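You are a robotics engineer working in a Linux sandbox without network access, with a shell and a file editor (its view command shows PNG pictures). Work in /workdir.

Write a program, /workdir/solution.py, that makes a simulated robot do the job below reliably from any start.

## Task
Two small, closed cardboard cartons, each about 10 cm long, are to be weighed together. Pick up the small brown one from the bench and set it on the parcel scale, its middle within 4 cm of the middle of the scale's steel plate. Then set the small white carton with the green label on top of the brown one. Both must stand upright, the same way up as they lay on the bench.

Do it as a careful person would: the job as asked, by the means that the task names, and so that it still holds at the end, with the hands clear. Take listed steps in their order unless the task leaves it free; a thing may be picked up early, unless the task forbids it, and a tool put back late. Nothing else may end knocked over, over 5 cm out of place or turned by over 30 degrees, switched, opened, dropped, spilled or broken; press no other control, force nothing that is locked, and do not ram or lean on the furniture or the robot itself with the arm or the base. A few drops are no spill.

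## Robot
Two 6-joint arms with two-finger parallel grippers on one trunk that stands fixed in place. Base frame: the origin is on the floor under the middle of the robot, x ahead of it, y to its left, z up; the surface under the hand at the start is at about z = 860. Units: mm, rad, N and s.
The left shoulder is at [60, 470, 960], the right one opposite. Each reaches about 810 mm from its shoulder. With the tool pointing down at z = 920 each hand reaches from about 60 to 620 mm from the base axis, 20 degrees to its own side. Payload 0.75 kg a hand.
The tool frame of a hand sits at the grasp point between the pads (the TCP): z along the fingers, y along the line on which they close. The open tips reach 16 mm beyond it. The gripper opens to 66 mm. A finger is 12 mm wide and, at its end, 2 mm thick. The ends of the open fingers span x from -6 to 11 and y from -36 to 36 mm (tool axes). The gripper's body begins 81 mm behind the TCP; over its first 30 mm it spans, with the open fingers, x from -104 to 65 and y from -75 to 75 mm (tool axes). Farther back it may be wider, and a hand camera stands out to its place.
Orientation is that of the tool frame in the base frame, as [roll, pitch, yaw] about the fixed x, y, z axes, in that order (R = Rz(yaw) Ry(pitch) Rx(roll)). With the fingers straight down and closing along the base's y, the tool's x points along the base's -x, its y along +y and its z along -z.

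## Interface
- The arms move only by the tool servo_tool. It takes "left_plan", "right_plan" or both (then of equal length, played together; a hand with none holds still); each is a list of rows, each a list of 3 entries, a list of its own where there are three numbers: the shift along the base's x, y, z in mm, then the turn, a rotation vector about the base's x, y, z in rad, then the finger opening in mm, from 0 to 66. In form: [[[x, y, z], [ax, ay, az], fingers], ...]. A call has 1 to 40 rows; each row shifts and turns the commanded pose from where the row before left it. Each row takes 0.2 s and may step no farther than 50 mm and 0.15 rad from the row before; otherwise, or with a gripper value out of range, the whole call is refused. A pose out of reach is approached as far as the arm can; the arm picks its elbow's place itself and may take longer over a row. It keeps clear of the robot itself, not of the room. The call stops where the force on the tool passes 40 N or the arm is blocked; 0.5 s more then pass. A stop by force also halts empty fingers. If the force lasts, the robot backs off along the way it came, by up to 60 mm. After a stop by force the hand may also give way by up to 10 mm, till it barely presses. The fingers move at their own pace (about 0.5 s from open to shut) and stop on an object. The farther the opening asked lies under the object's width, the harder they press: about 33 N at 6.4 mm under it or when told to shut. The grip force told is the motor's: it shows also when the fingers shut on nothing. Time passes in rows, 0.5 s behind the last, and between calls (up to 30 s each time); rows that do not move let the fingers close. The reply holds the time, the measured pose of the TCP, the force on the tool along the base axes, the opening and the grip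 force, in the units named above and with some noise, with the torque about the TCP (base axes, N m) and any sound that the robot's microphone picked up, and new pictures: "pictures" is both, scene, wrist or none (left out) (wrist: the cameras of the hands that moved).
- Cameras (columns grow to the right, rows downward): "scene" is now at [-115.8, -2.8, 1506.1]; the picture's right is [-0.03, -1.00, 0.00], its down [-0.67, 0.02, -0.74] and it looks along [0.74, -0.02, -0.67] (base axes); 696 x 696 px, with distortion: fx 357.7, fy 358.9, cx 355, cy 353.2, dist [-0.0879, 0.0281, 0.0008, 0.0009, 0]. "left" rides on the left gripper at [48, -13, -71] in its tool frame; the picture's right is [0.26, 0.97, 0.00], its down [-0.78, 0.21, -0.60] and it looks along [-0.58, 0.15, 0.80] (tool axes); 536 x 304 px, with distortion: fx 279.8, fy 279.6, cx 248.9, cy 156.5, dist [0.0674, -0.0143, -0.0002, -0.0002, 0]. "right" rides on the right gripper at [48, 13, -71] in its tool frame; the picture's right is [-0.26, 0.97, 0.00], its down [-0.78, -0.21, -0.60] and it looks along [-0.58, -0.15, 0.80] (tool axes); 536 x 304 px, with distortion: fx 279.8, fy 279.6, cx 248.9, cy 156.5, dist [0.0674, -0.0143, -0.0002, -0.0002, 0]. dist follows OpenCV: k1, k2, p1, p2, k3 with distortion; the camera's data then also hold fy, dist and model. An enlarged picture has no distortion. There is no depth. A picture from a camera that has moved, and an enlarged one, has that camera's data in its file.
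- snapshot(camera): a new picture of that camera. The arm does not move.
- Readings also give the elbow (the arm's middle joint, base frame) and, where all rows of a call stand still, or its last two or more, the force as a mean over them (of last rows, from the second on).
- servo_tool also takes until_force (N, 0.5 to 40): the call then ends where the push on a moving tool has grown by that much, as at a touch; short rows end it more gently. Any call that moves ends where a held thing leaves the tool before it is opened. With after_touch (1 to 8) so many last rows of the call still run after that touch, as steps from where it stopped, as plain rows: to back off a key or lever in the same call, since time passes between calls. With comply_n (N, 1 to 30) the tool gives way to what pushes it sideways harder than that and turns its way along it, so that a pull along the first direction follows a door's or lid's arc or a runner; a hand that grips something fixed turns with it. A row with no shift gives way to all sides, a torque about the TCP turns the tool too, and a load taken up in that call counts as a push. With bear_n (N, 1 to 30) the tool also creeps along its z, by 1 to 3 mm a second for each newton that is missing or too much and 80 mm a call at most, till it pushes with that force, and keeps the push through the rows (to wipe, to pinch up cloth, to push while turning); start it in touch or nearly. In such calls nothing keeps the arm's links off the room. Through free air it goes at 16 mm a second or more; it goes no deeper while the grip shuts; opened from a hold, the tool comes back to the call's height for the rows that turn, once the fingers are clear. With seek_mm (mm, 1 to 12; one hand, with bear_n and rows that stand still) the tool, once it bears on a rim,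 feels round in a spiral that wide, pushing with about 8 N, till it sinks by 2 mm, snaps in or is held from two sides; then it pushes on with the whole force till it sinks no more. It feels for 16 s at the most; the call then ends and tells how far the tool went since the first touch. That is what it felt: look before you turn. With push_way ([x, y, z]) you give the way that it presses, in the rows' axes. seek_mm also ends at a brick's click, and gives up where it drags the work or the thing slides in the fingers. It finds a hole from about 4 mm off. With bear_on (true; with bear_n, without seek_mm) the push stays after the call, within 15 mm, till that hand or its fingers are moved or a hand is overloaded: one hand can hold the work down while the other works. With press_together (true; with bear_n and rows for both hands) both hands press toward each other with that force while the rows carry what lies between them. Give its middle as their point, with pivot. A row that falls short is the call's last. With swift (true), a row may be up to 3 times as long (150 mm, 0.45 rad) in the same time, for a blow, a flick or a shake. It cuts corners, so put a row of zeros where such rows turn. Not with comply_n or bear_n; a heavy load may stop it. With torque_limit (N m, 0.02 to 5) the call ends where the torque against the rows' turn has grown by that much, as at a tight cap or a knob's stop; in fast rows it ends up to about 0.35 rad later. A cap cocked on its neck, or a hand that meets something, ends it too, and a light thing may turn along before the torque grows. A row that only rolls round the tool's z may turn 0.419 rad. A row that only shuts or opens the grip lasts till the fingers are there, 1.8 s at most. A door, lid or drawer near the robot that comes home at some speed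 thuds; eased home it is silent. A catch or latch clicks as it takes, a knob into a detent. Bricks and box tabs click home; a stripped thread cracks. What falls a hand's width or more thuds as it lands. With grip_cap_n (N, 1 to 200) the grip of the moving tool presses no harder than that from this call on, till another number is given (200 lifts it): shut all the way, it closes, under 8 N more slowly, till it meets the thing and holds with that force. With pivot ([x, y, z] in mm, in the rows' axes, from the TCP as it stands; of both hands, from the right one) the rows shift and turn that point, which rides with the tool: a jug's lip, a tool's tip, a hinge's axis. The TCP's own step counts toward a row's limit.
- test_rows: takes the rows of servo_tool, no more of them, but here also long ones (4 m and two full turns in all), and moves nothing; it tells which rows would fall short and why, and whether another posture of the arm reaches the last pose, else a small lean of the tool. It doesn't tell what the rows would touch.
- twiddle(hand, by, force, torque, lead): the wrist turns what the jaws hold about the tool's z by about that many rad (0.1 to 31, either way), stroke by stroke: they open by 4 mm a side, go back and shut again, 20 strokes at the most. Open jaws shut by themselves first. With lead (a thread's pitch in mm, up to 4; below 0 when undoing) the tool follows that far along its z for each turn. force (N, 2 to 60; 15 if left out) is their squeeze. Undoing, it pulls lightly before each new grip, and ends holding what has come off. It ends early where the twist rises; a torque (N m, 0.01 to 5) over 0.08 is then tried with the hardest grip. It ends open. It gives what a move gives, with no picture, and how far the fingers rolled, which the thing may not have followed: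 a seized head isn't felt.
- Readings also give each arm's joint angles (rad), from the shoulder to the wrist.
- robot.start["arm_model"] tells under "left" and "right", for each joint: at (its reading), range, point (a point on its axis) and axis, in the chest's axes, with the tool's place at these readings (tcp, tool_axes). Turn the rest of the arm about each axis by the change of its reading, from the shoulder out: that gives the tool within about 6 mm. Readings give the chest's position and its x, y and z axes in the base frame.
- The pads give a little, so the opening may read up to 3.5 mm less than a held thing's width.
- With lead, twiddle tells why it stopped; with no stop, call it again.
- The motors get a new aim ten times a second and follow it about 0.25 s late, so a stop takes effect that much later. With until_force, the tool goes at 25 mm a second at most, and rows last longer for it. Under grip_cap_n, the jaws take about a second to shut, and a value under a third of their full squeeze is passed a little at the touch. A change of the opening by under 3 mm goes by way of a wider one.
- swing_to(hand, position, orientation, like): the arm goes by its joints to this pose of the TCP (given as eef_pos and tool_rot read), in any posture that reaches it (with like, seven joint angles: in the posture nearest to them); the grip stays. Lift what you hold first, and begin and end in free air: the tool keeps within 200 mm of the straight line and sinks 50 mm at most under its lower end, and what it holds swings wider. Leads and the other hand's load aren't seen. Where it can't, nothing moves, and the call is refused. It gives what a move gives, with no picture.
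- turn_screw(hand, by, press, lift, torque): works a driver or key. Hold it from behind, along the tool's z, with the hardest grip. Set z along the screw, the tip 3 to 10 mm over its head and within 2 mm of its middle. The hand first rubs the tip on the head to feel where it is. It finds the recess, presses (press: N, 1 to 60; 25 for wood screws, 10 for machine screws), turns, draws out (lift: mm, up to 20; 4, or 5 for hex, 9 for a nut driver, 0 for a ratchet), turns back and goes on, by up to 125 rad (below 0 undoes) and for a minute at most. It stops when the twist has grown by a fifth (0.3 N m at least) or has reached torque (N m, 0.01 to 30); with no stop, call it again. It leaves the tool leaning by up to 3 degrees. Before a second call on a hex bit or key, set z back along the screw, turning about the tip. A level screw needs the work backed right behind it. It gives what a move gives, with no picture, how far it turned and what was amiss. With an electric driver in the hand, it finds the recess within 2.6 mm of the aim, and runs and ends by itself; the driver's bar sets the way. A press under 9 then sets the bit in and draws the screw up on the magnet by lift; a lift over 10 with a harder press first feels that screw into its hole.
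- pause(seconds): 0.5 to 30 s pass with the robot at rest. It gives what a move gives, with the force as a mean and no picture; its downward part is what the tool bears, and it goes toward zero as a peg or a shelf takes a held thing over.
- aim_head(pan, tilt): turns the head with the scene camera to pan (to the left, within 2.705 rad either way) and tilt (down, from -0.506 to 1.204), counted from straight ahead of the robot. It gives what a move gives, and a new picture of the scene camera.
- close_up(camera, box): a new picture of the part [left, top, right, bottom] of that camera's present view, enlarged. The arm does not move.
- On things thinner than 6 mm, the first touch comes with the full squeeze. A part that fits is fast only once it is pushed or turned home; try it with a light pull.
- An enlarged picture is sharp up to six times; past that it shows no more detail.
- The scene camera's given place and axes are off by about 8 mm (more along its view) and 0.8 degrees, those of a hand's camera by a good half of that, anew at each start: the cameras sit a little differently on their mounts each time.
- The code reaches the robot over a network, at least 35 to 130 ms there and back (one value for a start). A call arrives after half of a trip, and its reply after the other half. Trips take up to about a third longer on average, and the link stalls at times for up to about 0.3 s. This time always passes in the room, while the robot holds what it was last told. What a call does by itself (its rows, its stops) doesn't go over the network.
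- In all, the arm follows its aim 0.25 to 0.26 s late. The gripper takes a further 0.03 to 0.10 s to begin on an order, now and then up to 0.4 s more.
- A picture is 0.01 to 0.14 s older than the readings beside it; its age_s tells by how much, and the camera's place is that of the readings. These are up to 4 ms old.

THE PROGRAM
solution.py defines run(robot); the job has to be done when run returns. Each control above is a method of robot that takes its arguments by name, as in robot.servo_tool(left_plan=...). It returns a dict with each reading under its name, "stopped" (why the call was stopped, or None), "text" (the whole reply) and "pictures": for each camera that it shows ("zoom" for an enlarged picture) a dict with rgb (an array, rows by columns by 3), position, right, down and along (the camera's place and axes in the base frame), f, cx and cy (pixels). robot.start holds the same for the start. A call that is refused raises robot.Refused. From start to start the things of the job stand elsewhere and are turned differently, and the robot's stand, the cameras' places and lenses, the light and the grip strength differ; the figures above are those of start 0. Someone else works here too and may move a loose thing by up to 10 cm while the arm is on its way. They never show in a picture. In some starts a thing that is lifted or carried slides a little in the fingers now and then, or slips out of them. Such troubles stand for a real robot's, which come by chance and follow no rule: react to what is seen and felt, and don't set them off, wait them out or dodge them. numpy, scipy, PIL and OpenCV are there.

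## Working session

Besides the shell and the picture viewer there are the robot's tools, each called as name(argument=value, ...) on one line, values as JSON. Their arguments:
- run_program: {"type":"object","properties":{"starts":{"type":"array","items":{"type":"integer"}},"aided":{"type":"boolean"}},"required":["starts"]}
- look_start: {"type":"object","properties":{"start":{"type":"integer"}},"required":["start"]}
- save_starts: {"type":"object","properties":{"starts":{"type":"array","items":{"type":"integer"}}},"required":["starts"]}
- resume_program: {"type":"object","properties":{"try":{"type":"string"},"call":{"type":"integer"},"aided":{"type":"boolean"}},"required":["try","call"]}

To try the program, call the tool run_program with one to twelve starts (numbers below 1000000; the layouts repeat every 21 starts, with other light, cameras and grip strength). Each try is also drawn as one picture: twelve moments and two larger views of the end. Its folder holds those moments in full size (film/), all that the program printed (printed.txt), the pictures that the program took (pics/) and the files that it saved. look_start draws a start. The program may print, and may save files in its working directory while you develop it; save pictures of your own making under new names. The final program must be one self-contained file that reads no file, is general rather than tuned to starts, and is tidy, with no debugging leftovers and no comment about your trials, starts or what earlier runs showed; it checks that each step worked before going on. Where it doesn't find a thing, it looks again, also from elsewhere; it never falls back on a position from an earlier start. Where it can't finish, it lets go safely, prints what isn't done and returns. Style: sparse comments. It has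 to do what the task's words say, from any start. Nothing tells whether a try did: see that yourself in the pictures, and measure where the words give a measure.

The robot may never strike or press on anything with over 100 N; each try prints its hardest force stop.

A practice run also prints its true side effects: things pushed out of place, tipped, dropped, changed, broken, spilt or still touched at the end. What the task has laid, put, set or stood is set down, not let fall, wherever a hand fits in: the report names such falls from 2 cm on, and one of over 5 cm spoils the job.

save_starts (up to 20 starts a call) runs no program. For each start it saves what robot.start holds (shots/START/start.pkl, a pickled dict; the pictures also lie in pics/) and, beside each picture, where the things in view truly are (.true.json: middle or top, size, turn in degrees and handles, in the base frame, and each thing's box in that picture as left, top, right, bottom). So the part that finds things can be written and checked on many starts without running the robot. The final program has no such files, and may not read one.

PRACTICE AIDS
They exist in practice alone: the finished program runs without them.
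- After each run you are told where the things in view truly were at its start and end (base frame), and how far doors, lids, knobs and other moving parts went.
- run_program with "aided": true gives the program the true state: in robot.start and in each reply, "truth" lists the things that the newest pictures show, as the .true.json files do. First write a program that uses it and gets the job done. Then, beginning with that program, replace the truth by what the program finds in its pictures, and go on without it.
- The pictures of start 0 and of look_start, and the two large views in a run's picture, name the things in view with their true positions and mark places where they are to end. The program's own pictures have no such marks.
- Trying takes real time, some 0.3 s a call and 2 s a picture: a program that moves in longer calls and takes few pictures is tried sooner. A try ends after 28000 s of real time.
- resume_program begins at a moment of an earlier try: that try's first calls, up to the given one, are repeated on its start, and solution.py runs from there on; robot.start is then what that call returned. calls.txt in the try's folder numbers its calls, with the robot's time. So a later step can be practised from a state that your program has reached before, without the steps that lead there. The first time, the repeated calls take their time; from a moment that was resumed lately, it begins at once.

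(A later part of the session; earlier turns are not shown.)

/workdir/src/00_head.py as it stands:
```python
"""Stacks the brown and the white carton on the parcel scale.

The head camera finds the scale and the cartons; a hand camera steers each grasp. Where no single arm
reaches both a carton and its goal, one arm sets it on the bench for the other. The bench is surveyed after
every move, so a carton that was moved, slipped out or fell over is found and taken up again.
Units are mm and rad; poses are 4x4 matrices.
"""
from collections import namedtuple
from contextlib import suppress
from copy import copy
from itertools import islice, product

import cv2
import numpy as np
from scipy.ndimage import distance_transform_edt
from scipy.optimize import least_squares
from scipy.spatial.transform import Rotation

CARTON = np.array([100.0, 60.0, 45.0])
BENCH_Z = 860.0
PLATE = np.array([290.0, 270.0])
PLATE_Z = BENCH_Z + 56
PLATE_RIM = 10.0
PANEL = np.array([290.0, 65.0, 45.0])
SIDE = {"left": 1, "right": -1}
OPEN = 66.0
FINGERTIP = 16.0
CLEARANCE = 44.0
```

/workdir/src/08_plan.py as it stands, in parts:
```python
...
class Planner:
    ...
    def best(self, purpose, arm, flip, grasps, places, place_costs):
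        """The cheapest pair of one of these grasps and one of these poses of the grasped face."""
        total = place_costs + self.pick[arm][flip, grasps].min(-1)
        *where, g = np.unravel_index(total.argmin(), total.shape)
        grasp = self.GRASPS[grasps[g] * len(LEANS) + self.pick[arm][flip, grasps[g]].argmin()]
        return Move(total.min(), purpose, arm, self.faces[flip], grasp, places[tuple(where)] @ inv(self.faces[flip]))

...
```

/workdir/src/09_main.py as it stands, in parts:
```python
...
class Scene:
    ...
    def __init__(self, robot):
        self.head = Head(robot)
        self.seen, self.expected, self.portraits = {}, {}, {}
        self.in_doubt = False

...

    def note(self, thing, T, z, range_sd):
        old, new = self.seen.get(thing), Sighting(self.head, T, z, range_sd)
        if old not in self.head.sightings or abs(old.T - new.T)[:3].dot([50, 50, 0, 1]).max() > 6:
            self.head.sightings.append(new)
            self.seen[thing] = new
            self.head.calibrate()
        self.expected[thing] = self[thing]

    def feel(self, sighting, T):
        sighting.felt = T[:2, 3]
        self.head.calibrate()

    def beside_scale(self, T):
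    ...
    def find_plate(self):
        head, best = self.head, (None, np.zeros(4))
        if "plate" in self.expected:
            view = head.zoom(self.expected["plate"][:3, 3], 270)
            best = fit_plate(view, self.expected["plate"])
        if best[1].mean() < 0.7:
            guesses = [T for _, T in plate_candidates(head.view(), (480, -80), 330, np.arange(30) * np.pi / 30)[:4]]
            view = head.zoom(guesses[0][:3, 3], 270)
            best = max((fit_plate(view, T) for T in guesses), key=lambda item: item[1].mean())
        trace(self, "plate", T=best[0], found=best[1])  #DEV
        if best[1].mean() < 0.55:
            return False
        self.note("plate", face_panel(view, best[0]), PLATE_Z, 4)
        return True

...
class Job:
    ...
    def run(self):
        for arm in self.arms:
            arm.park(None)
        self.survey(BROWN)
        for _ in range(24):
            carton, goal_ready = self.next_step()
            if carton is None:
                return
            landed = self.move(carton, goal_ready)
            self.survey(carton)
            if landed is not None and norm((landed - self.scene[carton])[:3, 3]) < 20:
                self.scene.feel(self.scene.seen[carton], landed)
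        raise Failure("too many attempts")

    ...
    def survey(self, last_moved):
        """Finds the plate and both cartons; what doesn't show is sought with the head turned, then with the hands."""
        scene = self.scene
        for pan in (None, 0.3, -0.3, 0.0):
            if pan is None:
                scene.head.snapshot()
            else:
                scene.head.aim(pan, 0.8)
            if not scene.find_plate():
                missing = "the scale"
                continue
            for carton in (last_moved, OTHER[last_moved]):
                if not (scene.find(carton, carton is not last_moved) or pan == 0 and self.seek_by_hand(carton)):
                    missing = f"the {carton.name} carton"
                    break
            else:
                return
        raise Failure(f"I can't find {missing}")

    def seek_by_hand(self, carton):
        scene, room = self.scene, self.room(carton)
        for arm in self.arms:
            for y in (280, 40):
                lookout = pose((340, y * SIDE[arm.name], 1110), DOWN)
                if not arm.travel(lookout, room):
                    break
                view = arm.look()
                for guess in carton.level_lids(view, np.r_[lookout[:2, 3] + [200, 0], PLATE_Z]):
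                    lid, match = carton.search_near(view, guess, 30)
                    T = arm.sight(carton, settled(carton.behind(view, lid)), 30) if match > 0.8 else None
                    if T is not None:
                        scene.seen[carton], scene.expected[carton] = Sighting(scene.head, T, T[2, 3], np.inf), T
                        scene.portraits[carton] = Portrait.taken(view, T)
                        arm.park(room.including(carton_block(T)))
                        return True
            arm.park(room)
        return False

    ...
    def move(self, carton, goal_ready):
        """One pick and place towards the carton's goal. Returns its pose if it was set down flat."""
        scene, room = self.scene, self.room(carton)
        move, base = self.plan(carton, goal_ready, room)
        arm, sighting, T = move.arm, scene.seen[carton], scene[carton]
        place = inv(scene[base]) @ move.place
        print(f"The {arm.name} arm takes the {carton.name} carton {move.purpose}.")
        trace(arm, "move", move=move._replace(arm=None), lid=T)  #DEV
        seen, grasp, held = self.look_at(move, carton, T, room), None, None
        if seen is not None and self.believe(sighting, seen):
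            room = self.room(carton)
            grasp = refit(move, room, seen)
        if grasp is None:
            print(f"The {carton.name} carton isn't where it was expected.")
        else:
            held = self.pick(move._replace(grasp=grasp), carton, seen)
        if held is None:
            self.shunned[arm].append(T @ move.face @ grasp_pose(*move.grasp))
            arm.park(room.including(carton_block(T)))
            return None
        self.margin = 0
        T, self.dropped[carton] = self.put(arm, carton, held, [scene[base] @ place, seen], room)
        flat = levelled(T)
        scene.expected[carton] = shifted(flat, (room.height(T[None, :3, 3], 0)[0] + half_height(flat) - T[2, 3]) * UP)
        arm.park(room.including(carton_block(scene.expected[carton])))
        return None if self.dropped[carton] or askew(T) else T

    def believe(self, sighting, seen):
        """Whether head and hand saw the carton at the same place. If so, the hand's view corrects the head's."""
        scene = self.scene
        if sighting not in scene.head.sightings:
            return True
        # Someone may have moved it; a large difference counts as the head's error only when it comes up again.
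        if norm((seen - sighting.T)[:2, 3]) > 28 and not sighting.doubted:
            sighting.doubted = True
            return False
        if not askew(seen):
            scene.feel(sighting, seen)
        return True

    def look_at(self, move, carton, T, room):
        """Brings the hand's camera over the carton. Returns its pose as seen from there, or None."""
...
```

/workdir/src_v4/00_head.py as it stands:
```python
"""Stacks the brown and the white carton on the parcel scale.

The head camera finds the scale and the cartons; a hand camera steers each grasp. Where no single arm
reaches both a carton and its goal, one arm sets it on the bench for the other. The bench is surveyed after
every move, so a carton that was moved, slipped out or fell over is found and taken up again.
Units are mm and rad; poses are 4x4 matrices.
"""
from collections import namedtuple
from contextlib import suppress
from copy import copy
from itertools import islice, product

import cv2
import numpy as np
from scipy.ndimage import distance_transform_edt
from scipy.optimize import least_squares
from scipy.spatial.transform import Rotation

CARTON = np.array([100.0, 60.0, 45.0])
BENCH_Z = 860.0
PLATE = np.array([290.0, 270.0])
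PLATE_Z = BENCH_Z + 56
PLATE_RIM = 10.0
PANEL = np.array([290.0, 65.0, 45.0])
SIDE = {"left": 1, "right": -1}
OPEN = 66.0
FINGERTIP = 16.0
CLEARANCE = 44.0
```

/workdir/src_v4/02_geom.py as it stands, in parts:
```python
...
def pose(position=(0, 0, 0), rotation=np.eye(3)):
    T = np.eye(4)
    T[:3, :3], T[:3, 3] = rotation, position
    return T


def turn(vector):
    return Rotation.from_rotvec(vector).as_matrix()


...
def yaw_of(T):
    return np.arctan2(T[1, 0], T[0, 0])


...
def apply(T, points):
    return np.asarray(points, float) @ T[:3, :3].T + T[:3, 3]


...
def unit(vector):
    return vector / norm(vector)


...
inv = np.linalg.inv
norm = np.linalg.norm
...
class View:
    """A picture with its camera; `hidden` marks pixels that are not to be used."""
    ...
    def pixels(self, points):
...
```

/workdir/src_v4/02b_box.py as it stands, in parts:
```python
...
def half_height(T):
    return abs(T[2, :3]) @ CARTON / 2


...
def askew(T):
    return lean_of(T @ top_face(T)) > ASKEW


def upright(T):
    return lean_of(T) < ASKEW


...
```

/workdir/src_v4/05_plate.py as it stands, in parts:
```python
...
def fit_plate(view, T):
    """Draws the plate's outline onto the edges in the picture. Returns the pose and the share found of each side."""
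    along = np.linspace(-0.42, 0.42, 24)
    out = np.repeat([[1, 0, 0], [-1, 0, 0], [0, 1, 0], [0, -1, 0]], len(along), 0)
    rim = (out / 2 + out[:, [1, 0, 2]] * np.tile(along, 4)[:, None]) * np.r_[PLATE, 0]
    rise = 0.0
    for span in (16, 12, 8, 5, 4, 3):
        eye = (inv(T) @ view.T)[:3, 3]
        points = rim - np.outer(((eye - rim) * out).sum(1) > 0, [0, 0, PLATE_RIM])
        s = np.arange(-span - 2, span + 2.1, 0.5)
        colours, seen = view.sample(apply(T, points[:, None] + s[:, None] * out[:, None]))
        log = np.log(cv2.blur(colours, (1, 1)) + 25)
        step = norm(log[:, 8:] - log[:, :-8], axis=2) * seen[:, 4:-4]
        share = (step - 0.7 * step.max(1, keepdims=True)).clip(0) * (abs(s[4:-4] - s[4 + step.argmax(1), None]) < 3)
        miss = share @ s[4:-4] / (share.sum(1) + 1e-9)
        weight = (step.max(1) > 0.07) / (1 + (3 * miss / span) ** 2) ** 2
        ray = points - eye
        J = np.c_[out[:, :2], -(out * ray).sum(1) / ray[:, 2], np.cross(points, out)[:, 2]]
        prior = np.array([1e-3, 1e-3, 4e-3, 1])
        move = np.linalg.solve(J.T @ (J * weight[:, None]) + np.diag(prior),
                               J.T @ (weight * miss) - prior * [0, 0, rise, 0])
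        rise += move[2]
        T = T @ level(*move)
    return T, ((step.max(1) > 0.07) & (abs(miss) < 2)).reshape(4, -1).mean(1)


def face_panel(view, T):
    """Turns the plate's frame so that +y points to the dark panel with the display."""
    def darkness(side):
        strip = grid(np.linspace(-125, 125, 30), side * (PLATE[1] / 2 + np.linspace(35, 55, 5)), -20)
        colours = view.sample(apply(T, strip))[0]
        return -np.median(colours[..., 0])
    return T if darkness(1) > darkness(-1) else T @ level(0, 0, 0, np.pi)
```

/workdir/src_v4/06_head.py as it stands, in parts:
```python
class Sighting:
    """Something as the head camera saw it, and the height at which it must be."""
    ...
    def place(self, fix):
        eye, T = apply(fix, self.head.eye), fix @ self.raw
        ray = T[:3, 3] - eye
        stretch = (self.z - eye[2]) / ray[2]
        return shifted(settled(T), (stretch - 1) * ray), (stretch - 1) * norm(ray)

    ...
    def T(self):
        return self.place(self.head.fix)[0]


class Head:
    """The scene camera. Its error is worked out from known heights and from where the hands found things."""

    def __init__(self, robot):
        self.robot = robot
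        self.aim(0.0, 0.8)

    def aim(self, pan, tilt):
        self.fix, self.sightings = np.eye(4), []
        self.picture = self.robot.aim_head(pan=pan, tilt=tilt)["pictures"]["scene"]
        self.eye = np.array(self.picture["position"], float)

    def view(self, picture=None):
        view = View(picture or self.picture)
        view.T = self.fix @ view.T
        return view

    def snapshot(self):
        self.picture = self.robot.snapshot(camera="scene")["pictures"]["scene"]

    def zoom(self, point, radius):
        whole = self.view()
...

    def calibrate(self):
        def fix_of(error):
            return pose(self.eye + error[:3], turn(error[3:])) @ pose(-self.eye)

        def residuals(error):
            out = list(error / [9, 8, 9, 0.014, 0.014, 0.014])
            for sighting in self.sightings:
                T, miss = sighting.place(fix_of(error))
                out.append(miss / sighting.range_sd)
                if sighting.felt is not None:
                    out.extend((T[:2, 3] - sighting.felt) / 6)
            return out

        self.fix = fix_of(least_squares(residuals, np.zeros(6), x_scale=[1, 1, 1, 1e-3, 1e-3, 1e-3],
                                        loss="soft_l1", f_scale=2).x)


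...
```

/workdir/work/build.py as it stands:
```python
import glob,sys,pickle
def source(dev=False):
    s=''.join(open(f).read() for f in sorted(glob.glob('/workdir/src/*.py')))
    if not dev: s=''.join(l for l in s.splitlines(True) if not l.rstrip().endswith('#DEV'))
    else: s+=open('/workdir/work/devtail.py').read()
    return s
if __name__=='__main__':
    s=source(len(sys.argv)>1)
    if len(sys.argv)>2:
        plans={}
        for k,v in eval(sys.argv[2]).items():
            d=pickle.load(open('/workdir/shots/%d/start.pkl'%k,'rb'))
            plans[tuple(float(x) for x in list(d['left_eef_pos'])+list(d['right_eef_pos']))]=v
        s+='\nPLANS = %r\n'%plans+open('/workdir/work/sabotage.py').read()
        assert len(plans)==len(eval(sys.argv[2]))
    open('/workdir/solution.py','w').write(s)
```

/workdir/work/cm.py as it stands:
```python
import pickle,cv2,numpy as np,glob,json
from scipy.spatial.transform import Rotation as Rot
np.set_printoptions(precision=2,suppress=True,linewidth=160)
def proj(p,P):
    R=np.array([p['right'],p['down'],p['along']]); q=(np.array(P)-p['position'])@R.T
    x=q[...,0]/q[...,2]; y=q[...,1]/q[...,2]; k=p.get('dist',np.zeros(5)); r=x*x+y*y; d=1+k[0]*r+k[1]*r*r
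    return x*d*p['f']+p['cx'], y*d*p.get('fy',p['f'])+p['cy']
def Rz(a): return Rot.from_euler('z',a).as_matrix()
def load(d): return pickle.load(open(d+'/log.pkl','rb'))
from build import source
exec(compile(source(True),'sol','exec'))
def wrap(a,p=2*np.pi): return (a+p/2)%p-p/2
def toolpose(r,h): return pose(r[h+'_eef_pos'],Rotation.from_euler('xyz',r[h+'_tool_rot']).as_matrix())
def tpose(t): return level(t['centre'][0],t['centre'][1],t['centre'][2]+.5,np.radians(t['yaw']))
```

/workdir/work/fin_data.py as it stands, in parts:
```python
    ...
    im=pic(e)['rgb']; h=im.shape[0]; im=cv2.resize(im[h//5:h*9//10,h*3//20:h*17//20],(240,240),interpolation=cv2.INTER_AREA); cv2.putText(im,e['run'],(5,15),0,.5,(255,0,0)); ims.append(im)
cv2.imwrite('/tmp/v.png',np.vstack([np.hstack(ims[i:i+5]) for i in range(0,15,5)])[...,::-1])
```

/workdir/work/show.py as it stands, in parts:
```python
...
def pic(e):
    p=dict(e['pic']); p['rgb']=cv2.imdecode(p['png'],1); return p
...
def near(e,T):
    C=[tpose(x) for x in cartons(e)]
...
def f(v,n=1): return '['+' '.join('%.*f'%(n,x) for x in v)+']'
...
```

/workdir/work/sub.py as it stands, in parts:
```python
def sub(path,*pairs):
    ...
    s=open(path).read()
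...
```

run_program(starts=[10,14,1], aided=true)

```text
start 10: the program ran to its end; ended at 374 s after 230 calls; force stops 0; side effects: none; picture: runs/020_start10/film.png
truly, at the start (base frame, mm): spares carton middle [327.0, 252.0, 882.0], turned -5.0 degrees; parcel scale top [485.0, -161.0, 916.0], turned -170.0 degrees; spares carton middle [492.0, 127.0, 882.0], turned -19.0 degrees; tare key middle [368.0, -10.0, 900.0], slid to -0.0 (shut 0.0, open 2.0); parcel scale middle [479.0, -129.0, 888.0], turned -170.0 degrees; label drawer middle [429.0, 10.0, 723.0], slid to 0.0 (shut 0.0, open 360.0); tape measure middle [273.0, -350.0, 893.0], turned -90.0 degrees; front carton flap middle [764.0, 350.0, 1038.0], turned to 112.0 degrees (shut 0.0, open 112.0)
truly, at the end (base frame, mm): spares carton middle [493.0, -160.0, 938.0], turned -97.0 degrees; parcel scale top [485.0, -161.0, 916.0], turned -170.0 degrees; spares carton middle [501.0, -158.0, 983.0], turned 83.0 degrees; tape measure middle [273.0, -350.0, 893.0], turned -90.0 degrees; tape drawer middle [428.0, -470.0, 723.0], slid to 0.0 (shut 0.0, open 360.0)
truly, parts that move: tare key slides from 0 (shut) to 2 (open) mm: -0 at the start, -0 to -0 on the way, -0 at the end; label drawer slides from 0 (shut) to 360 (open) mm: 0 at the start, 0 to 0 on the way, 0 at the end; front carton flap turns from 0 (shut) to 112 (open) degrees: 112 at the start, 112 to 112 on the way, 112 at the end; tape drawer slides from 0 (shut) to 360 (open) mm: 0 at the start, 0 to 0 on the way, 0 at the end; right carton flap turns from 0 (shut) to 112 (open) degrees: 112 at the start, 112 to 112 on the way, 112 at the end
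SABOTAGE ['white']
The left arm takes the brown carton to a free spot.
The right arm takes the brown carton to its goal.
The left arm takes the white carton to a free spot.
The right arm takes the white carton to its goal.
Done: the white carton stands on the brown one, on the scale.
cpu 119 calls 230

start 14: the program ran to its end; ended at 400 s after 240 calls; force stops 0; side effects: none; picture: runs/020_start14/film.png
truly, at the start (base frame, mm): spares carton middle [256.0, 118.0, 882.0], turned -140.0 degrees; parcel scale top [498.0, -131.0, 916.0], turned -88.0 degrees; spares carton middle [595.0, 197.0, 882.0], turned -37.0 degrees; tare key middle [334.0, -227.0, 900.0], slid to -0.0 (shut 0.0, open 2.0); parcel scale middle [465.0, -132.0, 888.0], turned -88.0 degrees; tape measure middle [334.0, -350.0, 893.0], turned -90.0 degrees; front carton flap middle [714.0, 350.0, 1038.0], turned to 112.0 degrees (shut 0.0, open 112.0); label drawer middle [379.0, 10.0, 723.0], slid to 0.0 (shut 0.0, open 360.0)
truly, at the end (base frame, mm): spares carton middle [500.0, -129.0, 938.0], turned -88.0 degrees; parcel scale top [498.0, -131.0, 916.0], turned -88.0 degrees; spares carton middle [501.0, -132.0, 983.0], turned -87.0 degrees; tape measure middle [334.0, -350.0, 893.0], turned -90.0 degrees; tare key middle [334.0, -227.0, 900.0], slid to -0.0 (shut 0.0, open 2.0); tape drawer middle [378.0, -470.0, 723.0], slid to 0.0 (shut 0.0, open 360.0); marker pen middle [540.0, -680.0, 869.0], turned -75.0 degrees; packing slip middle [580.0, -410.0, 860.0]
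truly, parts that move: tare key slides from 0 (shut) to 2 (open) mm: -0 at the start, -0 to -0 on the way, -0 at the end; front carton flap turns from 0 (shut) to 112 (open) degrees: 112 at the start, 112 to 112 on the way, 112 at the end; label drawer slides from 0 (shut) to 360 (open) mm: 0 at the start, 0 to 0 on the way, 0 at the end; tape drawer slides from 0 (shut) to 360 (open) mm: 0 at the start, 0 to 0 on the way, 0 at the end; right carton flap turns from 0 (shut) to 112 (open) degrees: 112 at the start, 112 to 112 on the way, 112 at the end; left carton flap turns from 0 (shut) to 112 (open) degrees: 112 at the start, 112 to 112 on the way, 112 at the end; back carton flap turns from 0 (shut) to 112 (open) degrees: 112 at the start, 112 to 112 on the way, 112 at the end
SABOTAGE ['brown', ('at', (498, -131, 975)), None, None, ('at', (500, -131, 1012))]
The left arm takes the brown carton to roll it over.
The brown carton isn't where it was expected.
The right arm takes the brown carton to its goal.
The brown carton is no longer where the hand's camera saw it.
The right arm takes the brown carton to its goal.
sabotage ('at', (498, -131, 975))
The right arm stopped in row 8 (right hand): the held thing left the tool; the commanded pose is now the measured one
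The right arm takes the brown carton to its goal.
The left arm takes the white carton to a free spot.
The right arm takes the white carton to its goal.
sabotage ('at', (500, -131, 1012))
The right arm takes the white carton to its goal.
Done: the white carton stands on the brown one, on the scale.
cpu 129 calls 240

start 1: the program ran to its end; ended at 627 s after 344 calls; force stops 0; side effects: none; picture: runs/020_start1/film.png
truly, at the start (base frame, mm): spares carton middle [454.0, 119.0, 882.0], turned -34.0 degrees; parcel scale top [630.0, -175.0, 916.0], turned -178.0 degrees; spares carton middle [681.0, 149.0, 882.0], turned 12.0 degrees; tare key middle [536.0, -9.0, 900.0], slid to -0.0 (shut 0.0, open 2.0); tape measure middle [450.0, -404.0, 893.0], turned -90.0 degrees; parcel scale middle [629.0, -143.0, 888.0], turned -178.0 degrees; label drawer middle [429.0, -90.0, 723.0], slid to 0.0 (shut 0.0, open 360.0); front carton flap middle [764.0, 250.0, 1038.0], turned to 112.0 degrees (shut 0.0, open 112.0)
truly, at the end (base frame, mm): spares carton middle [391.0, -4.0, 882.0], turned -78.0 degrees; parcel scale top [630.0, -175.0, 916.0], turned -178.0 degrees; spares carton middle [681.0, 149.0, 882.0], turned 12.0 degrees; tare key middle [536.0, -9.0, 900.0], slid to -0.0 (shut 0.0, open 2.0); label drawer middle [429.0, -90.0, 723.0], slid to 0.0 (shut 0.0, open 360.0); parcel scale middle [629.0, -143.0, 888.0], turned -178.0 degrees; tape measure middle [450.0, -404.0, 893.0], turned -90.0 degrees; tape drawer middle [429.0, -570.0, 723.0], slid to 0.0 (shut 0.0, open 360.0); front carton flap middle [764.0, 250.0, 1038.0], turned to 112.0 degrees (shut 0.0, open 112.0)
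truly, parts that move: tare key slides from 0 (shut) to 2 (open) mm: -0 at the start, -0 to -0 on the way, -0 at the end; label drawer slides from 0 (shut) to 360 (open) mm: 0 at the start, 0 to 0 on the way, 0 at the end; front carton flap turns from 0 (shut) to 112 (open) degrees: 112 at the start, 112 to 112 on the way, 112 at the end; tape drawer slides from 0 (shut) to 360 (open) mm: 0 at the start, 0 to 0 on the way, 0 at the end; right carton flap turns from 0 (shut) to 112 (open) degrees: 112 at the start, 112 to 112 on the way, 112 at the end
SABOTAGE ['white', None, None, 'quit']
The left arm takes the brown carton to a free spot.
The right arm takes the brown carton to its goal.
The brown carton isn't where it was expected.
The right arm takes the brown carton to its goal.
The brown carton isn't where it was expected.
The left arm takes the brown carton to a free spot.
The brown carton isn't where it was expected.
The left arm takes the brown carton to a free spot.
The right arm takes the brown carton to its goal.
The brown carton isn't where it was expected.
The right arm takes the brown carton to its goal.
The brown carton isn't where it was expected.
The left arm takes the brown carton to a free spot.
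The brown carton isn't where it was expected.
The right arm takes the brown carton to a free spot.
The brown carton isn't where it was expected.
The right arm takes the brown carton to a free spot.
The brown carton isn't where it was expected.
The left arm takes the brown carton to a free spot.
Not done: the brown carton isn't on the scale, nor the white one on top of it (quit).
cpu 275 calls 344
```

```bash
cd /workdir && python work/show.py runs/020_start1 found,move,sight,plate 0 200 | cut -c1-150; echo; python work/show.py runs/020_start14 found,move,sight,behind 0 60 | cut -c1-150
```

```text
5 plate [648 -175 872] [1.00 1.00 1.00 0.88]
7 found brown m1.00 [482 122 882] up[-0.02 0.04 1.00] err[28 3 0] raw[1 -2 28] 1.5
10 plate [650 -179 870] [1.00 1.00 1.00 0.83]
11 found brown m1.00 [483 119 882] up[-0.02 0.03 1.00] err[29 -0 0] raw[2 -4 29] 1.4
14 plate [645 -171 876] [1.00 1.00 1.00 0.88]
15 found brown m1.00 [480 126 882] up[-0.02 0.05 1.00] err[26 7 0] raw[-1 0 28] 1.5
18 plate [648 -175 872] [1.00 1.00 1.00 0.92]
19 found brown m1.00 [482 122 882] up[-0.02 0.04 1.00] err[28 3 0] raw[2 -2 28] 1.4
22 sight m0.83 d[-4.1 -0.2 1.5] rot[-3.2 -1.9 -0.4] true[681 149 882]
23 move left c7.9 t10 s0 d18 l0.0 from[478 111 882] to[410 30 882] -75
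25 sight m1.00 d[-26.1 3.9 2.3] rot[0.2 0.7 5.5] true[454 119 882]
27 sight m1.00 d[-0.6 0.0 0.2] rot[0.3 -0.1 -0.0] true[454 119 882]
29 sight m1.00 d[0.2 -0.2 -0.3] rot[0.1 -0.1 0.1] true[454 119 882]
31 sight m0.99 d[0.0 0.5 -0.4] rot[0.1 -0.2 -0.0] true[454 119 882]
62 plate [633 -181 929] [0.96 1.00 0.54 0.96]
63 found brown m1.00 [398 27 882] up[0.00 0.06 1.00] err[5 -8 0] raw[-5 -9 11] 2.3
66 plate [650 -179 870] [1.00 1.00 1.00 0.83]
67 found brown m1.00 [422 32 882] up[-0.01 0.06 1.00] err[29 -3 0] raw[14 -3 17] 2.0
70 plate [645 -172 876] [1.00 1.00 1.00 0.79]
71 found brown m1.00 [418 39 882] up[-0.02 0.08 1.00] err[25 4 0] raw[12 3 15] 1.7
74 plate [648 -175 872] [1.00 1.00 1.00 0.83]
75 found brown m1.00 [420 36 882] up[-0.02 0.07 1.00] err[27 1 0] raw[14 -0 16] 1.8
78 sight m0.83 d[-0.7 -0.3 0.8] rot[-0.9 -0.4 -0.1] true[681 149 882]
79 move right c4.6 t45 s0 d18 l0.0 from[421 32 882] to[670 -182 938] -149
81 sight m0.91 d[-28.3 3.7 -15.4] rot[-2.3 -3.3 -1.1] true[393 35 882]
85 plate [661 -178 927] [1.00 0.92 0.42 1.00]
86 found brown m1.00 [410 33 882] up[-0.01 0.07 1.00] err[17 -2 0] raw[11 -3 8] 1.9
89 plate [650 -179 870] [1.00 1.00 1.00 0.83]
90 found brown m1.00 [422 32 882] up[-0.01 0.06 1.00] err[29 -3 0] raw[15 -3 16] 1.8
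93 plate [645 -172 876] [1.00 1.00 1.00 0.88]
94 found brown m1.00 [418 39 882] up[-0.02 0.08 1.00] err[25 4 0] raw[12 3 14] 1.8
97 plate [648 -175 872] [1.00 1.00 1.00 0.88]
98 found brown m1.00 [420 36 882] up[-0.02 0.07 1.00] err[27 1 -0] raw[13 -0 16] 1.9
101 sight m0.83 d[-2.1 0.8 1.1] rot[-0.9 -0.5 -0.1] true[681 149 882]
102 move right c7.4 t45 s0 d18 l0.0 from[421 32 882] to[671 -182 938] -149
104 sight m0.92 d[-34.2 8.2 -9.0] rot[0.6 -0.7 0.0] true[393 35 882]
108 plate [670 -181 922] [1.00 0.17 1.00 0.83]
109 found brown m1.00 [416 32 882] up[-0.01 0.07 1.00] err[23 -3 0] raw[14 -3 10] 1.9
112 plate [650 -179 870] [1.00 1.00 1.00 0.92]
113 found brown m1.00 [422 32 882] up[-0.01 0.06 1.00] err[29 -3 0] raw[15 -3 16] 1.9
116 plate [645 -172 876] [1.00 1.00 1.00 0.83]
117 found brown m1.00 [418 39 882] up[-0.02 0.08 1.00] err[25 4 -0] raw[12 3 14] 1.8
120 plate [648 -175 872] [1.00 1.00 1.00 0.88]
121 found brown m1.00 [420 36 883] up[-0.01 0.08 1.00] err[27 1 0] raw[14 0 15] 1.8
124 sight m0.82 d[2.6 -0.4 -1.4] rot[0.0 0.3 0.3] true[681 149 882]
125 move left c7.8 t10 s0 d18 l0.0 from[421 32 883] to[410 30 882] -75
127 sight m1.00 d[-31.7 -0.1 1.1] rot[1.8 1.8 0.6] true[393 35 882]
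131 plate [661 -178 927] [1.00 0.92 0.42 0.96]
132 found brown m1.00 [411 33 882] up[-0.01 0.07 1.00] err[18 -2 0] raw[11 -2 8] 1.8
135 plate [650 -179 870] [1.00 1.00 1.00 0.88]
136 found brown m1.00 [422 32 882] up[-0.01 0.06 1.00] err[29 -3 0] raw[15 -3 16] 1.9
139 plate [645 -172 876] [1.00 1.00 1.00 0.79]
140 found brown m1.00 [418 39 882] up[-0.02 0.08 1.00] err[25 4 0] raw[12 3 14] 1.8
143 plate [648 -175 872] [1.00 1.00 1.00 0.88]
144 found brown m1.00 [420 36 882] up[-0.01 0.07 1.00] err[27 1 0] raw[14 -0 15] 1.8
147 sight m0.84 d[0.5 -0.1 -0.5] rot[-1.8 -2.3 -0.1] true[681 149 882]
148 move left c8.8 t25 s0 d18 l0.0 from[421 32 882] to[410 0 882] -75
150 sight m0.99 d[-32.3 2.7 2.0] rot[1.7 3.4 0.3] true[393 35 882]
152 sight m1.00 d[-1.7 -0.4 0.3] rot[0.2 -0.1 -0.0] true[393 35 882]
154 sight m1.00 d[-0.0 0.2 -0.2] rot[0.1 0.2 0.1] true[393 35 882]
158 sight m1.00 d[-0.2 0.1 0.4] rot[0.1 -0.1 -0.1] true[393 35 882]
186 plate [647 -181 918] [0.71 0.42 1.00 0.88]
187 found brown m1.00 [396 -3 882] up[-0.01 0.06 1.00] err[6 -4 0] raw[-5 -4 14] 1.7
190 plate [650 -179 870] [1.00 1.00 1.00 0.83]
191 found brown m1.00 [419 -2 882] up[-0.01 0.06 1.00] err[29 -3 0] raw[14 -2 18] 1.7
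194 plate [646 -171 876] [1.00 1.00 1.00 0.92]
195 found brown m1.00 [415 5 882] up[-0.02 0.08 1.00] err[25 4 0] raw[12 3 15] 1.5
198 plate [648 -175 872] [1.00 1.00 1.00 0.88]
199 found brown m1.00 [418 1 882] up[-0.02 0.07 1.00] err[28 0 0] raw[13 0 17] 1.7

15 behind [0.20 0.50 0.43 0.37] 1
16 sight m0.87 d[7.2 8.0 -22.2] rot[3.0 -1.4 -9.6] true[256 118 882]
19 behind [0.68 0.47 0.42 0.42] 0
19 found white m1.00 [601 184 882] up[-0.02 0.04 1.00] err[6 -13 0] raw[-15 -18 18] 0.8
19 move left c14.6 t-35 s0 d-3 l0.0 from[260 80 843] to[320 90 896] -90
21 sight m0.58 d[4.4 14.1 15.0] rot[0.6 0.9 -1.4] true[256 118 882]
27 behind [0.62 0.43 0.39 0.26] 0
27 found brown m1.00 [250 98 882] up[0.01 0.02 1.00] err[-6 -20 0] raw[-10 -21 6] -0.8
28 behind [0.67 0.49 0.41 0.41] 0
28 found white m1.00 [589 171 882] up[-0.02 0.02 1.00] err[-6 -26 0] raw[-18 -29 11] 0.9
28 move right c1.2 t25 s0 d18 l0.0 from[250 96 882] to[493 -157 938] -89
30 sight m0.97 d[7.4 22.9 -1.9] rot[0.8 -0.5 -1.4] true[256 118 882]
32 sight m0.73 d[59.0 -4.8 -0.1] rot[-7.1 1.3 -6.7] true[330 127 882]
43 behind [0.66 0.48 0.46 0.30] 0
43 found brown m1.00 [329 124 882] up[0.00 0.01 1.00] err[-1 -3 0] raw[-7 -5 8] 0.1
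44 behind [0.72 0.46 0.46 0.47] 0
44 found white m1.00 [596 194 882] up[-0.02 0.03 1.00] err[1 -3 0] raw[-15 -7 13] 1.2
44 move right c3.1 t40 s0 d18 l0.0 from[329 123 882] to[498 -137 938] -88
46 sight m0.95 d[-1.9 6.1 -2.9] rot[0.2 0.3 0.1] true[330 127 882]
48 sight m0.98 d[-0.8 -0.8 0.8] rot[-0.4 -0.0 -0.1] true[330 127 882]
50 sight m0.98 d[-0.0 0.1 0.1] rot[-0.2 -0.1 0.0] true[330 127 882]
52 sight m0.97 d[0.0 -0.3 -0.1] rot[-0.0 -0.0 -0.1] true[330 127 882]
```

```bash
cd /workdir && cat > work/v9.py <<'E'
import sys; sys.path.insert(0,'work')
from show import *
ims=[]
for a in sys.argv[1:]:
    d,c=a.split(':'); L=load('runs/'+d.replace('/','_start'))
    e=[e for e in L if e['tag']=='plate' and e['call']==int(c)][0]
    v=View(pic(e)); v.T=e['fix']@v.T
    im=cv2.resize(v.rgb.astype(np.uint8)[...,::-1],None,fx=1,fy=1).copy()
    for z,col in((0,(0,0,255)),(-PLATE_RIM,(0,255,0))):
        uv=v.pixels(apply(e['T'],[[sx*PLATE[0]/2,sy*PLATE[1]/2,z] for sx,sy in((1,1),(1,-1),(-1,-1),(-1,1))]))
        cv2.polylines(im,[(uv*16).astype(np.int32)],True,col,1,cv2.LINE_AA,4)
    print(im.shape,np.degrees(yaw_of(e['T'])),e['T'][:3,3])
    ims.append(im)
cv2.imwrite('/tmp/v.png',np.hstack(ims))
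E
python work/v9.py 020/1:5 020/1:85; for d in runs/01[6-9]_start* runs/020_start*; do echo -n "${d#runs/} "; python work/show.py $d plate | awk '{printf "%s %s %s | ", $3,$4,$5}' | cut -c1-120; echo; done
```

```text
(696, 696, 3) 1.3070601294624216 [ 647.65 -175.23  872.3 ]
(696, 696, 3) 2.166318922484971 [ 660.98 -178.37  927.38]
016_start11 [603 -79 914] | [603 -82 914] | [604 -80 914] | [604 -79 912] | [606 -78 911] | 

016_start13 [484 -69 916] | [483 -74 914] | [488 -65 914] | [486 -69 914] | [485 -69 913] | [486 -70 913] | [487 -70 911] | 

016_start14 [498 -148 923] | [499 -138 912] | [500 -135 912] | [501 -133 911] | [503 -135 909] | [503 -134 909] | 

016_start15 [565 -136 914] | [577 -129 899] | [557 -129 912] | [555 -130 912] | [558 -130 910] | 

016_start16 [424 -117 908] | [415 -118 911] | [411 -115 908] | [409 -118 906] | [409 -118 904] | 

016_start18 [487 -34 914] | [485 -40 914] | [495 -39 912] | [492 -39 913] | [491 -41 911] | 

017_start1 [648 -175 872] | [647 -213 926] | [642 -183 917] | [639 -177 916] | [638 -182 914] | [638 -179 912] | 

017_start17 [518 -165 924] | [516 -170 912] | [516 -170 912] | [516 -172 912] | [514 -176 910] | 

017_start19 [566 -126 904] | [571 -131 911] | [562 -128 911] | [562 -128 908] | [553 -125 915] | [559 -127 907] | 

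017_start2 [547 -88 902] | [552 -101 913] | [555 -100 912] | [556 -99 912] | [553 -102 908] | [554 -102 908] | [555 -102 908] | [55

017_start20 [493 -127 896] | [497 -142 920] | [500 -141 911] | [498 -140 913] | 

017_start3 [544 -140 910] | [543 -158 917] | [548 -160 913] | [548 -158 913] | [548 -158 914] | [548 -155 913] | [551 -156 912] | 

017_start5 [406 -135 908] | [407 -132 918] | [409 -136 916] | [409 -139 915] | [413 -141 910] | [408 -141 912] | 

017_start6 [532 -130 911] | [533 -141 914] | [534 -123 913] | [536 -123 913] | [533 -121 911] | [535 -121 909] | 

017_start9 [566 -89 898] | [569 -86 913] | [570 -84 913] | [570 -83 912] | [569 -80 909] | [570 -80 907] | 

018_start2 [547 -88 902] | [553 -101 913] | [556 -100 912] | [556 -100 912] | [555 -101 912] | [555 -100 911] | [553 -102 908] | [5

018_start22 [651 -192 917] | [641 -189 916] | [638 -182 915] | [636 -182 909] | [636 -179 907] | 

018_start24 [561 -158 900] | [559 -160 914] | [554 -157 911] | [557 -158 910] | 

018_start26 [404 -128 894] | [409 -132 917] | [408 -136 917] | [406 -137 915] | [407 -139 914] | 

018_start29 [470 -100 913] | [470 -103 915] | [469 -100 911] | [471 -99 909] | 

018_start37 [403 -116 898] | [412 -114 913] | [409 -115 909] | 

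018_start38 [510 -175 905] | [510 -176 915] | [510 -176 916] | [508 -175 913] | [509 -176 913] | 

019_start12 [419 -182 902] | [425 -174 911] | [420 -170 912] | [420 -170 910] | 

019_start13 [484 -69 916] | [483 -74 915] | [486 -67 914] | [486 -69 914] | [485 -69 913] | [486 -70 913] | [488 -70 911] | 

019_start4 [464 -188 917] | [454 -192 917] | [448 -191 919] | [440 -188 919] | [440 -189 918] | [442 -190 915] | 

019_start7 [453 -182 918] | [458 -200 917] | [458 -202 916] | [459 -201 917] | [459 -202 917] | [460 -201 917] | [460 -200 917] | [

020_start1 [648 -175 872] | [650 -179 870] | [645 -171 876] | [648 -175 872] | [633 -181 929] | [650 -179 870] | [645 -172 876] | [

020_start10 [496 -147 897] | [496 -147 890] | [497 -146 903] | [497 -147 897] | [494 -161 917] | [495 -146 891] | [498 -146 903] | [

020_start14 [501 -149 921] | [500 -150 921] | [498 -146 922] | [499 -149 922] | [496 -158 912] | [500 -138 913] | [500 -134 913] | [
```

View /tmp/v.png

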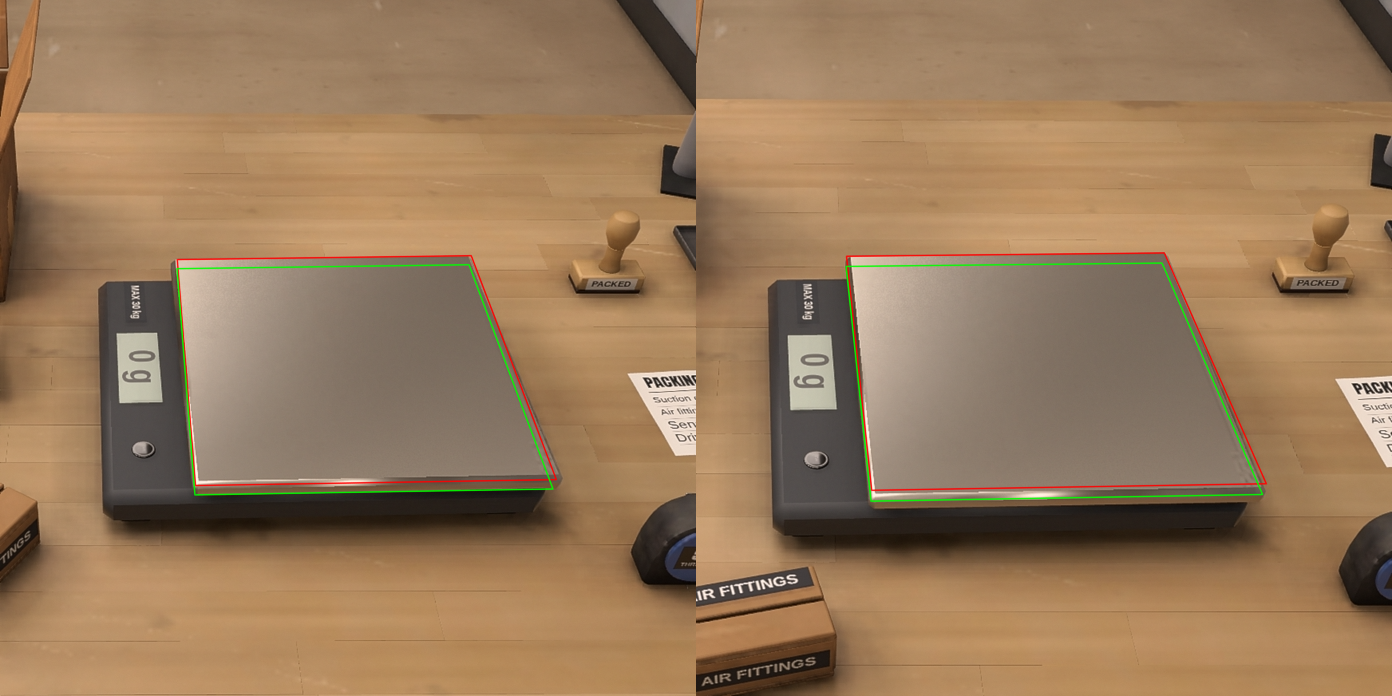

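```bash
cd /workdir && cat > work/p5.py <<'E'
import sys; sys.path.insert(0,'work')
from show import *
import glob
out=[]
for d in sorted(glob.glob('runs/01[6-9]_start*')):
    L=load(d)
    P=[x for e in L if e.get('truth') for x in e['truth'] if 'top' in x and x['name']=='parcel scale'][0]
    eye=np.array([e for e in L if e['tag']=='scene'][0]['pic']['position'])
    obs=[]
    for e in L:
        if e['tag']=='found' and 'covered' not in e['name'] and upright(e['T']) and e.get('place') is not None:
            G=near(e,e['place'])
            if G is not None and norm(G[:3,3]-e['place'][:3,3])<50: obs.append(((inv(e['fix'])@e['T'])[:3,3],G[:3,3]))
    fo=lambda x: pose(eye+x[:3],turn(x[3:]))@pose(-eye)
    def res(x):
        r=list(x/[9,8,9,.014,.014,.014])
        for a,g in obs:
            p=apply(fo(x),a); u=unit(g-eye); dd=p-g; r+=list((dd-u*(dd@u))/1.0)+[dd@u/10]
        return r
    x=least_squares(res,np.zeros(6),x_scale=[1,1,1,1e-3,1e-3,1e-3],loss='soft_l1').x; F=fo(x)
    rr=[(apply(F,a)-g)@unit(g-eye) for a,g in obs]
    s=''; items=[]
    for e in L:
        if e['tag']=='plate':
            T=F@inv(e['fix'])@e['T']; o=apply(F,eye); ray=T[:3,3]-o; k=(916-o[2])/ray[2]; p=o+k*ray
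            s+=' %s%d'%(f(p[:2]-P['top'][:2],0),(1-k)*norm(ray)); items.append((e['pic'],T))
    out.append((d,F,P,items[:1]+items[-1:]))
    print(d[5:],'carton range %.0f+-%.0f'%(np.mean(rr),np.std(rr)),s[:110])
pickle.dump(out,open('work/plates2.pkl','wb'))
E
python work/p5.py
```

```text
016_start11 carton range -8+-11  [-1 -1]16 [-1 -1]16 [-1 -1]15 [-1 -1]17 [-2 -1]17
016_start13 carton range -4+-6  [-1 -1]6 [-1 -2]8 [-1 -1]7 [-1 -1]8 [-1 -1]8 [-1 -1]8 [-2 -1]10
016_start14 carton range -5+-5  [-1 1]12 [-1 1]15 [-1 1]14 [-1 1]15 [-1 1]15 [-1 1]14
016_start15 carton range -1+-4  [-0 -2]0 [2 1]24 [-0 -1]5 [-0 -1]5 [-1 -1]8
016_start16 carton range -7+-7  [2 1]16 [1 0]18 [1 0]19 [-2 1]18 [-2 1]19
016_start18 carton range -10+-10  [-1 -2]9 [-1 -2]9 [-1 -2]13 [-1 -2]11 [-1 -2]12
017_start1 carton range -10+-9  [-2 1]34 [-1 -2]12 [-1 -2]12 [-1 -1]13 [-1 -1]16 [-1 -1]18
017_start17 carton range -2+-12  [-0 1]1 [-0 1]7 [-0 1]7 [-0 0]8 [-1 0]10
017_start19 carton range 0+-3  [-1 0]17 [3 -1]23 [-1 -0]21 [0 -1]23 [-1 1]11 [-3 0]21
017_start2 carton range -8+-10  [-1 1]21 [0 -0]20 [-1 -0]20 [-0 -0]20 [-1 -0]21 [-1 -0]21 [-1 -0]21 [1 0]19
017_start20 carton range -10+-10  [-1 1]19 [-1 1]10 [0 0]18 [-1 1]13
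017_start3 carton range -0+-6  [-1 -0]13 [-1 1]9 [0 0]14 [0 0]15 [-0 0]12 [-1 0]13 [-1 0]14
017_start5 carton range -6+-9  [1 1]16 [-0 2]10 [-1 1]11 [-1 1]13 [2 1]17 [-1 1]15
017_start6 carton range -3+-6  [-0 0]19 [-0 -1]19 [-0 -0]19 [-0 -0]20 [-1 -0]19 [-1 -0]21
017_start9 carton range -2+-5  [-1 1]24 [-1 0]23 [-1 0]23 [-0 0]23 [-0 0]23 [-1 0]23
018_start2 carton range -9+-9  [-1 1]23 [0 0]22 [0 0]22 [0 0]22 [0 -0]22 [0 0]22 [-0 0]22 [-1 0]24
018_start22 carton range -7+-11  [3 0]26 [2 -0]21 [0 -0]21 [-0 -0]24 [-1 -0]23
018_start24 carton range -3+-10  [-1 0]16 [-0 -1]17 [-1 -1]18 [-1 -1]18
018_start26 carton range -5+-9  [-1 1]18 [-1 1]12 [-1 1]11 [-1 1]12 [-1 1]13
018_start29 carton range -14+-8  [0 -1]15 [-0 -1]13 [-1 -1]14 [-1 -1]15
018_start37 carton range -7+-6  [-1 -0]17 [-0 -1]17 [-0 -0]18
018_start38 carton range -4+-7  [-1 2]14 [-1 1]11 [-1 1]10 [-1 1]11 [-1 1]11
019_start12 carton range -9+-8  [0 1]15 [3 -1]17 [0 1]12 [-0 1]14
019_start13 carton range -2+-6  [-1 -1]8 [-1 -1]8 [-1 -1]9 [-1 -1]10 [-1 -1]10 [-2 -1]10 [-2 -1]12
019_start4 carton range -2+-4  [4 1]19 [8 -0]15 [3 0]12 [-1 1]7 [-1 1]8 [-2 1]11
019_start7 carton range -4+-5  [-1 1]16 [-1 1]14 [-1 0]14 [-1 1]14 [-1 1]14 [-1 1]13 [-1 1]12 [-1 1]12 [-2 1]15
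```

```bash
cd /workdir && python - <<'E'
import sys; sys.path.insert(0,'work')
from sub import sub
sub('src/00_head.py',("PLATE_RIM = 10.0\n","PLATE_RIM, PLATE_BEVEL = 10.0, 4.5\n"))
sub('src/05_plate.py',("* np.r_[PLATE, 0]","* np.r_[PLATE - PLATE_BEVEL, 0]"))
sub('src/06_head.py',
("""        return self.place(self.head.fix)[0]

""","""        return self.place(self.head.fix)[0]

    def feel(self, T):
        self.felt = T[:2, 3]
        self.head.calibrate()

"""),
('''    """The scene camera. Its error is worked out from known heights and from where the hands found things."""

    def __init__(self, robot):
        self.robot = robot
        self.aim(0.0, 0.8)

    def aim(self, pan, tilt):
        self.fix, self.sightings = np.eye(4), []
        self.picture = self.robot.aim_head(pan=pan, tilt=tilt)["pictures"]["scene"]
''','''    """The scene camera at one pan. Its error is worked out from known heights and from where the hands found things."""

    def __init__(self, robot, pan):
        self.robot, self.pan = robot, pan
        self.fix, self.sightings, self.latest = np.eye(4), [], {}

    def aim(self):
        self.picture = self.robot.aim_head(pan=self.pan, tilt=0.8)["pictures"]["scene"]
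'''),
('''    def snapshot(self):
        self.picture = self.robot.snapshot(camera="scene")["pictures"]["scene"]

''',''),
('''    def calibrate(self):
        def fix_of''','''    def note(self, thing, T, z, range_sd):
        """A new sighting, or the last one if the thing hasn't moved since."""
        new = Sighting(self, T, z, range_sd)
        if thing not in self.latest or abs(self.latest[thing].T - new.T)[:3].dot([50, 50, 0, 1]).max() > 6:
            self.latest[thing] = new
            self.sightings.append(new)
            self.calibrate()
        return self.latest[thing]

    def calibrate(self):
        def fix_of'''))
sub('src/09_main.py',
("        self.head = Head(robot)\n","        self.heads = [Head(robot, pan) for pan in (0.0, 0.3, -0.3)]\n        self.head = self.heads[0]\n"),
("""        old, new = self.seen.get(thing), Sighting(self.head, T, z, range_sd)
        if old not in self.head.sightings or abs(old.T - new.T)[:3].dot([50, 50, 0, 1]).max() > 6:
            self.head.sightings.append(new)
            self.seen[thing] = new
            self.head.calibrate()
        self.expected[thing] = self[thing]

    def feel(self, sighting, T):
        sighting.felt = T[:2, 3]
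        self.head.calibrate()
""","""        self.seen[thing] = self.head.note(thing, T, z, range_sd)
        self.expected[thing] = self[thing]
"""),
("face_panel(view, best[0]), PLATE_Z, 4)","face_panel(view, best[0]), PLATE_Z, 6)"),
("self.scene.feel(self.scene.seen[carton], landed)","self.scene.seen[carton].feel(landed)"),
("""        for pan in (None, 0.3, -0.3, 0.0):
            if pan is None:
                scene.head.snapshot()
            else:
                scene.head.aim(pan, 0.8)
""","""        for head, by_hand in [(head, False) for head in scene.heads] + [(scene.heads[0], True)]:
            scene.head = head
            head.aim()
"""),
("or pan == 0 and self.seek_by_hand(carton)","or by_hand and self.seek_by_hand(carton)"),
("                    if T is not None:\n                        scene.seen","                    if T is not None and T[2, 3] - half_height(T) > BENCH_Z - 25:\n                        scene.seen"),
("""    def believe(self, sighting, seen):
        \"\"\"Whether head and hand saw the carton at the same place. If so, the hand's view corrects the head's.\"\"\"
        scene = self.scene
        if sighting not in scene.head.sightings:
            return True
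        # Someone may have moved it; a large difference counts as the head's error only when it comes up again.
        if norm((seen - sighting.T)[:2, 3]) > 28 and not sighting.doubted:
            sighting.doubted = True
            return False
        if not askew(seen):
            scene.feel(sighting, seen)
        return True

""",""),
("self.believe(sighting, seen)","sighting.confirm(seen)"))
sub('src/06_head.py',
("""        self.felt = T[:2, 3]
        self.head.calibrate()
""","""        self.felt = T[:2, 3]
        self.head.calibrate()

    def confirm(self, T):
        \"\"\"Whether a hand saw the thing at the same place. If so, its view corrects the head's.\"\"\"
        # Someone may have moved it; a large difference counts as the head's error only when it comes up again.
        if norm((T - self.T)[:2, 3]) > 28 and not self.doubted:
            self.doubted = True
            return False
        if not askew(T):
            self.feel(T)
        return True
"""))
E
grep -n "Sighting(" src/*.py; head -20 runs/020_start1/calls.txt
```

```text
src/06_head.py:61:        new = Sighting(self, T, z, range_sd)
src/09_main.py:54:        places = [(*Sighting(self.head, T, z + half, 1).place(self.head.fix), bears) for z, bears in floors]
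src/09_main.py:189:                        scene.seen[carton], scene.expected[carton] = Sighting(scene.head, T, T[2, 3], np.inf), T
1 1.3 s aim_head
2 4.7 s servo_tool
3 8.9 s servo_tool
4 9.1 s snapshot
5 10.9 s close_up
6 11.1 s close_up
7 15.2 s close_up
8 17.1 s aim_head
9 17.2 s close_up
10 19.1 s close_up
11 19.3 s close_up
12 21.7 s aim_head
13 21.8 s close_up
14 23.6 s close_up
15 23.8 s close_up
16 26.0 s aim_head
17 26.1 s close_up
18 27.9 s close_up
19 28.1 s close_up
20 32.1 s servo_tool
```

```bash
cd /workdir && python work/build.py dev "{1:['white',None,None,'quit'],16:[],37:[],39:[],27:[]}" && python -c "import solution"
```

```text
(no output)
```

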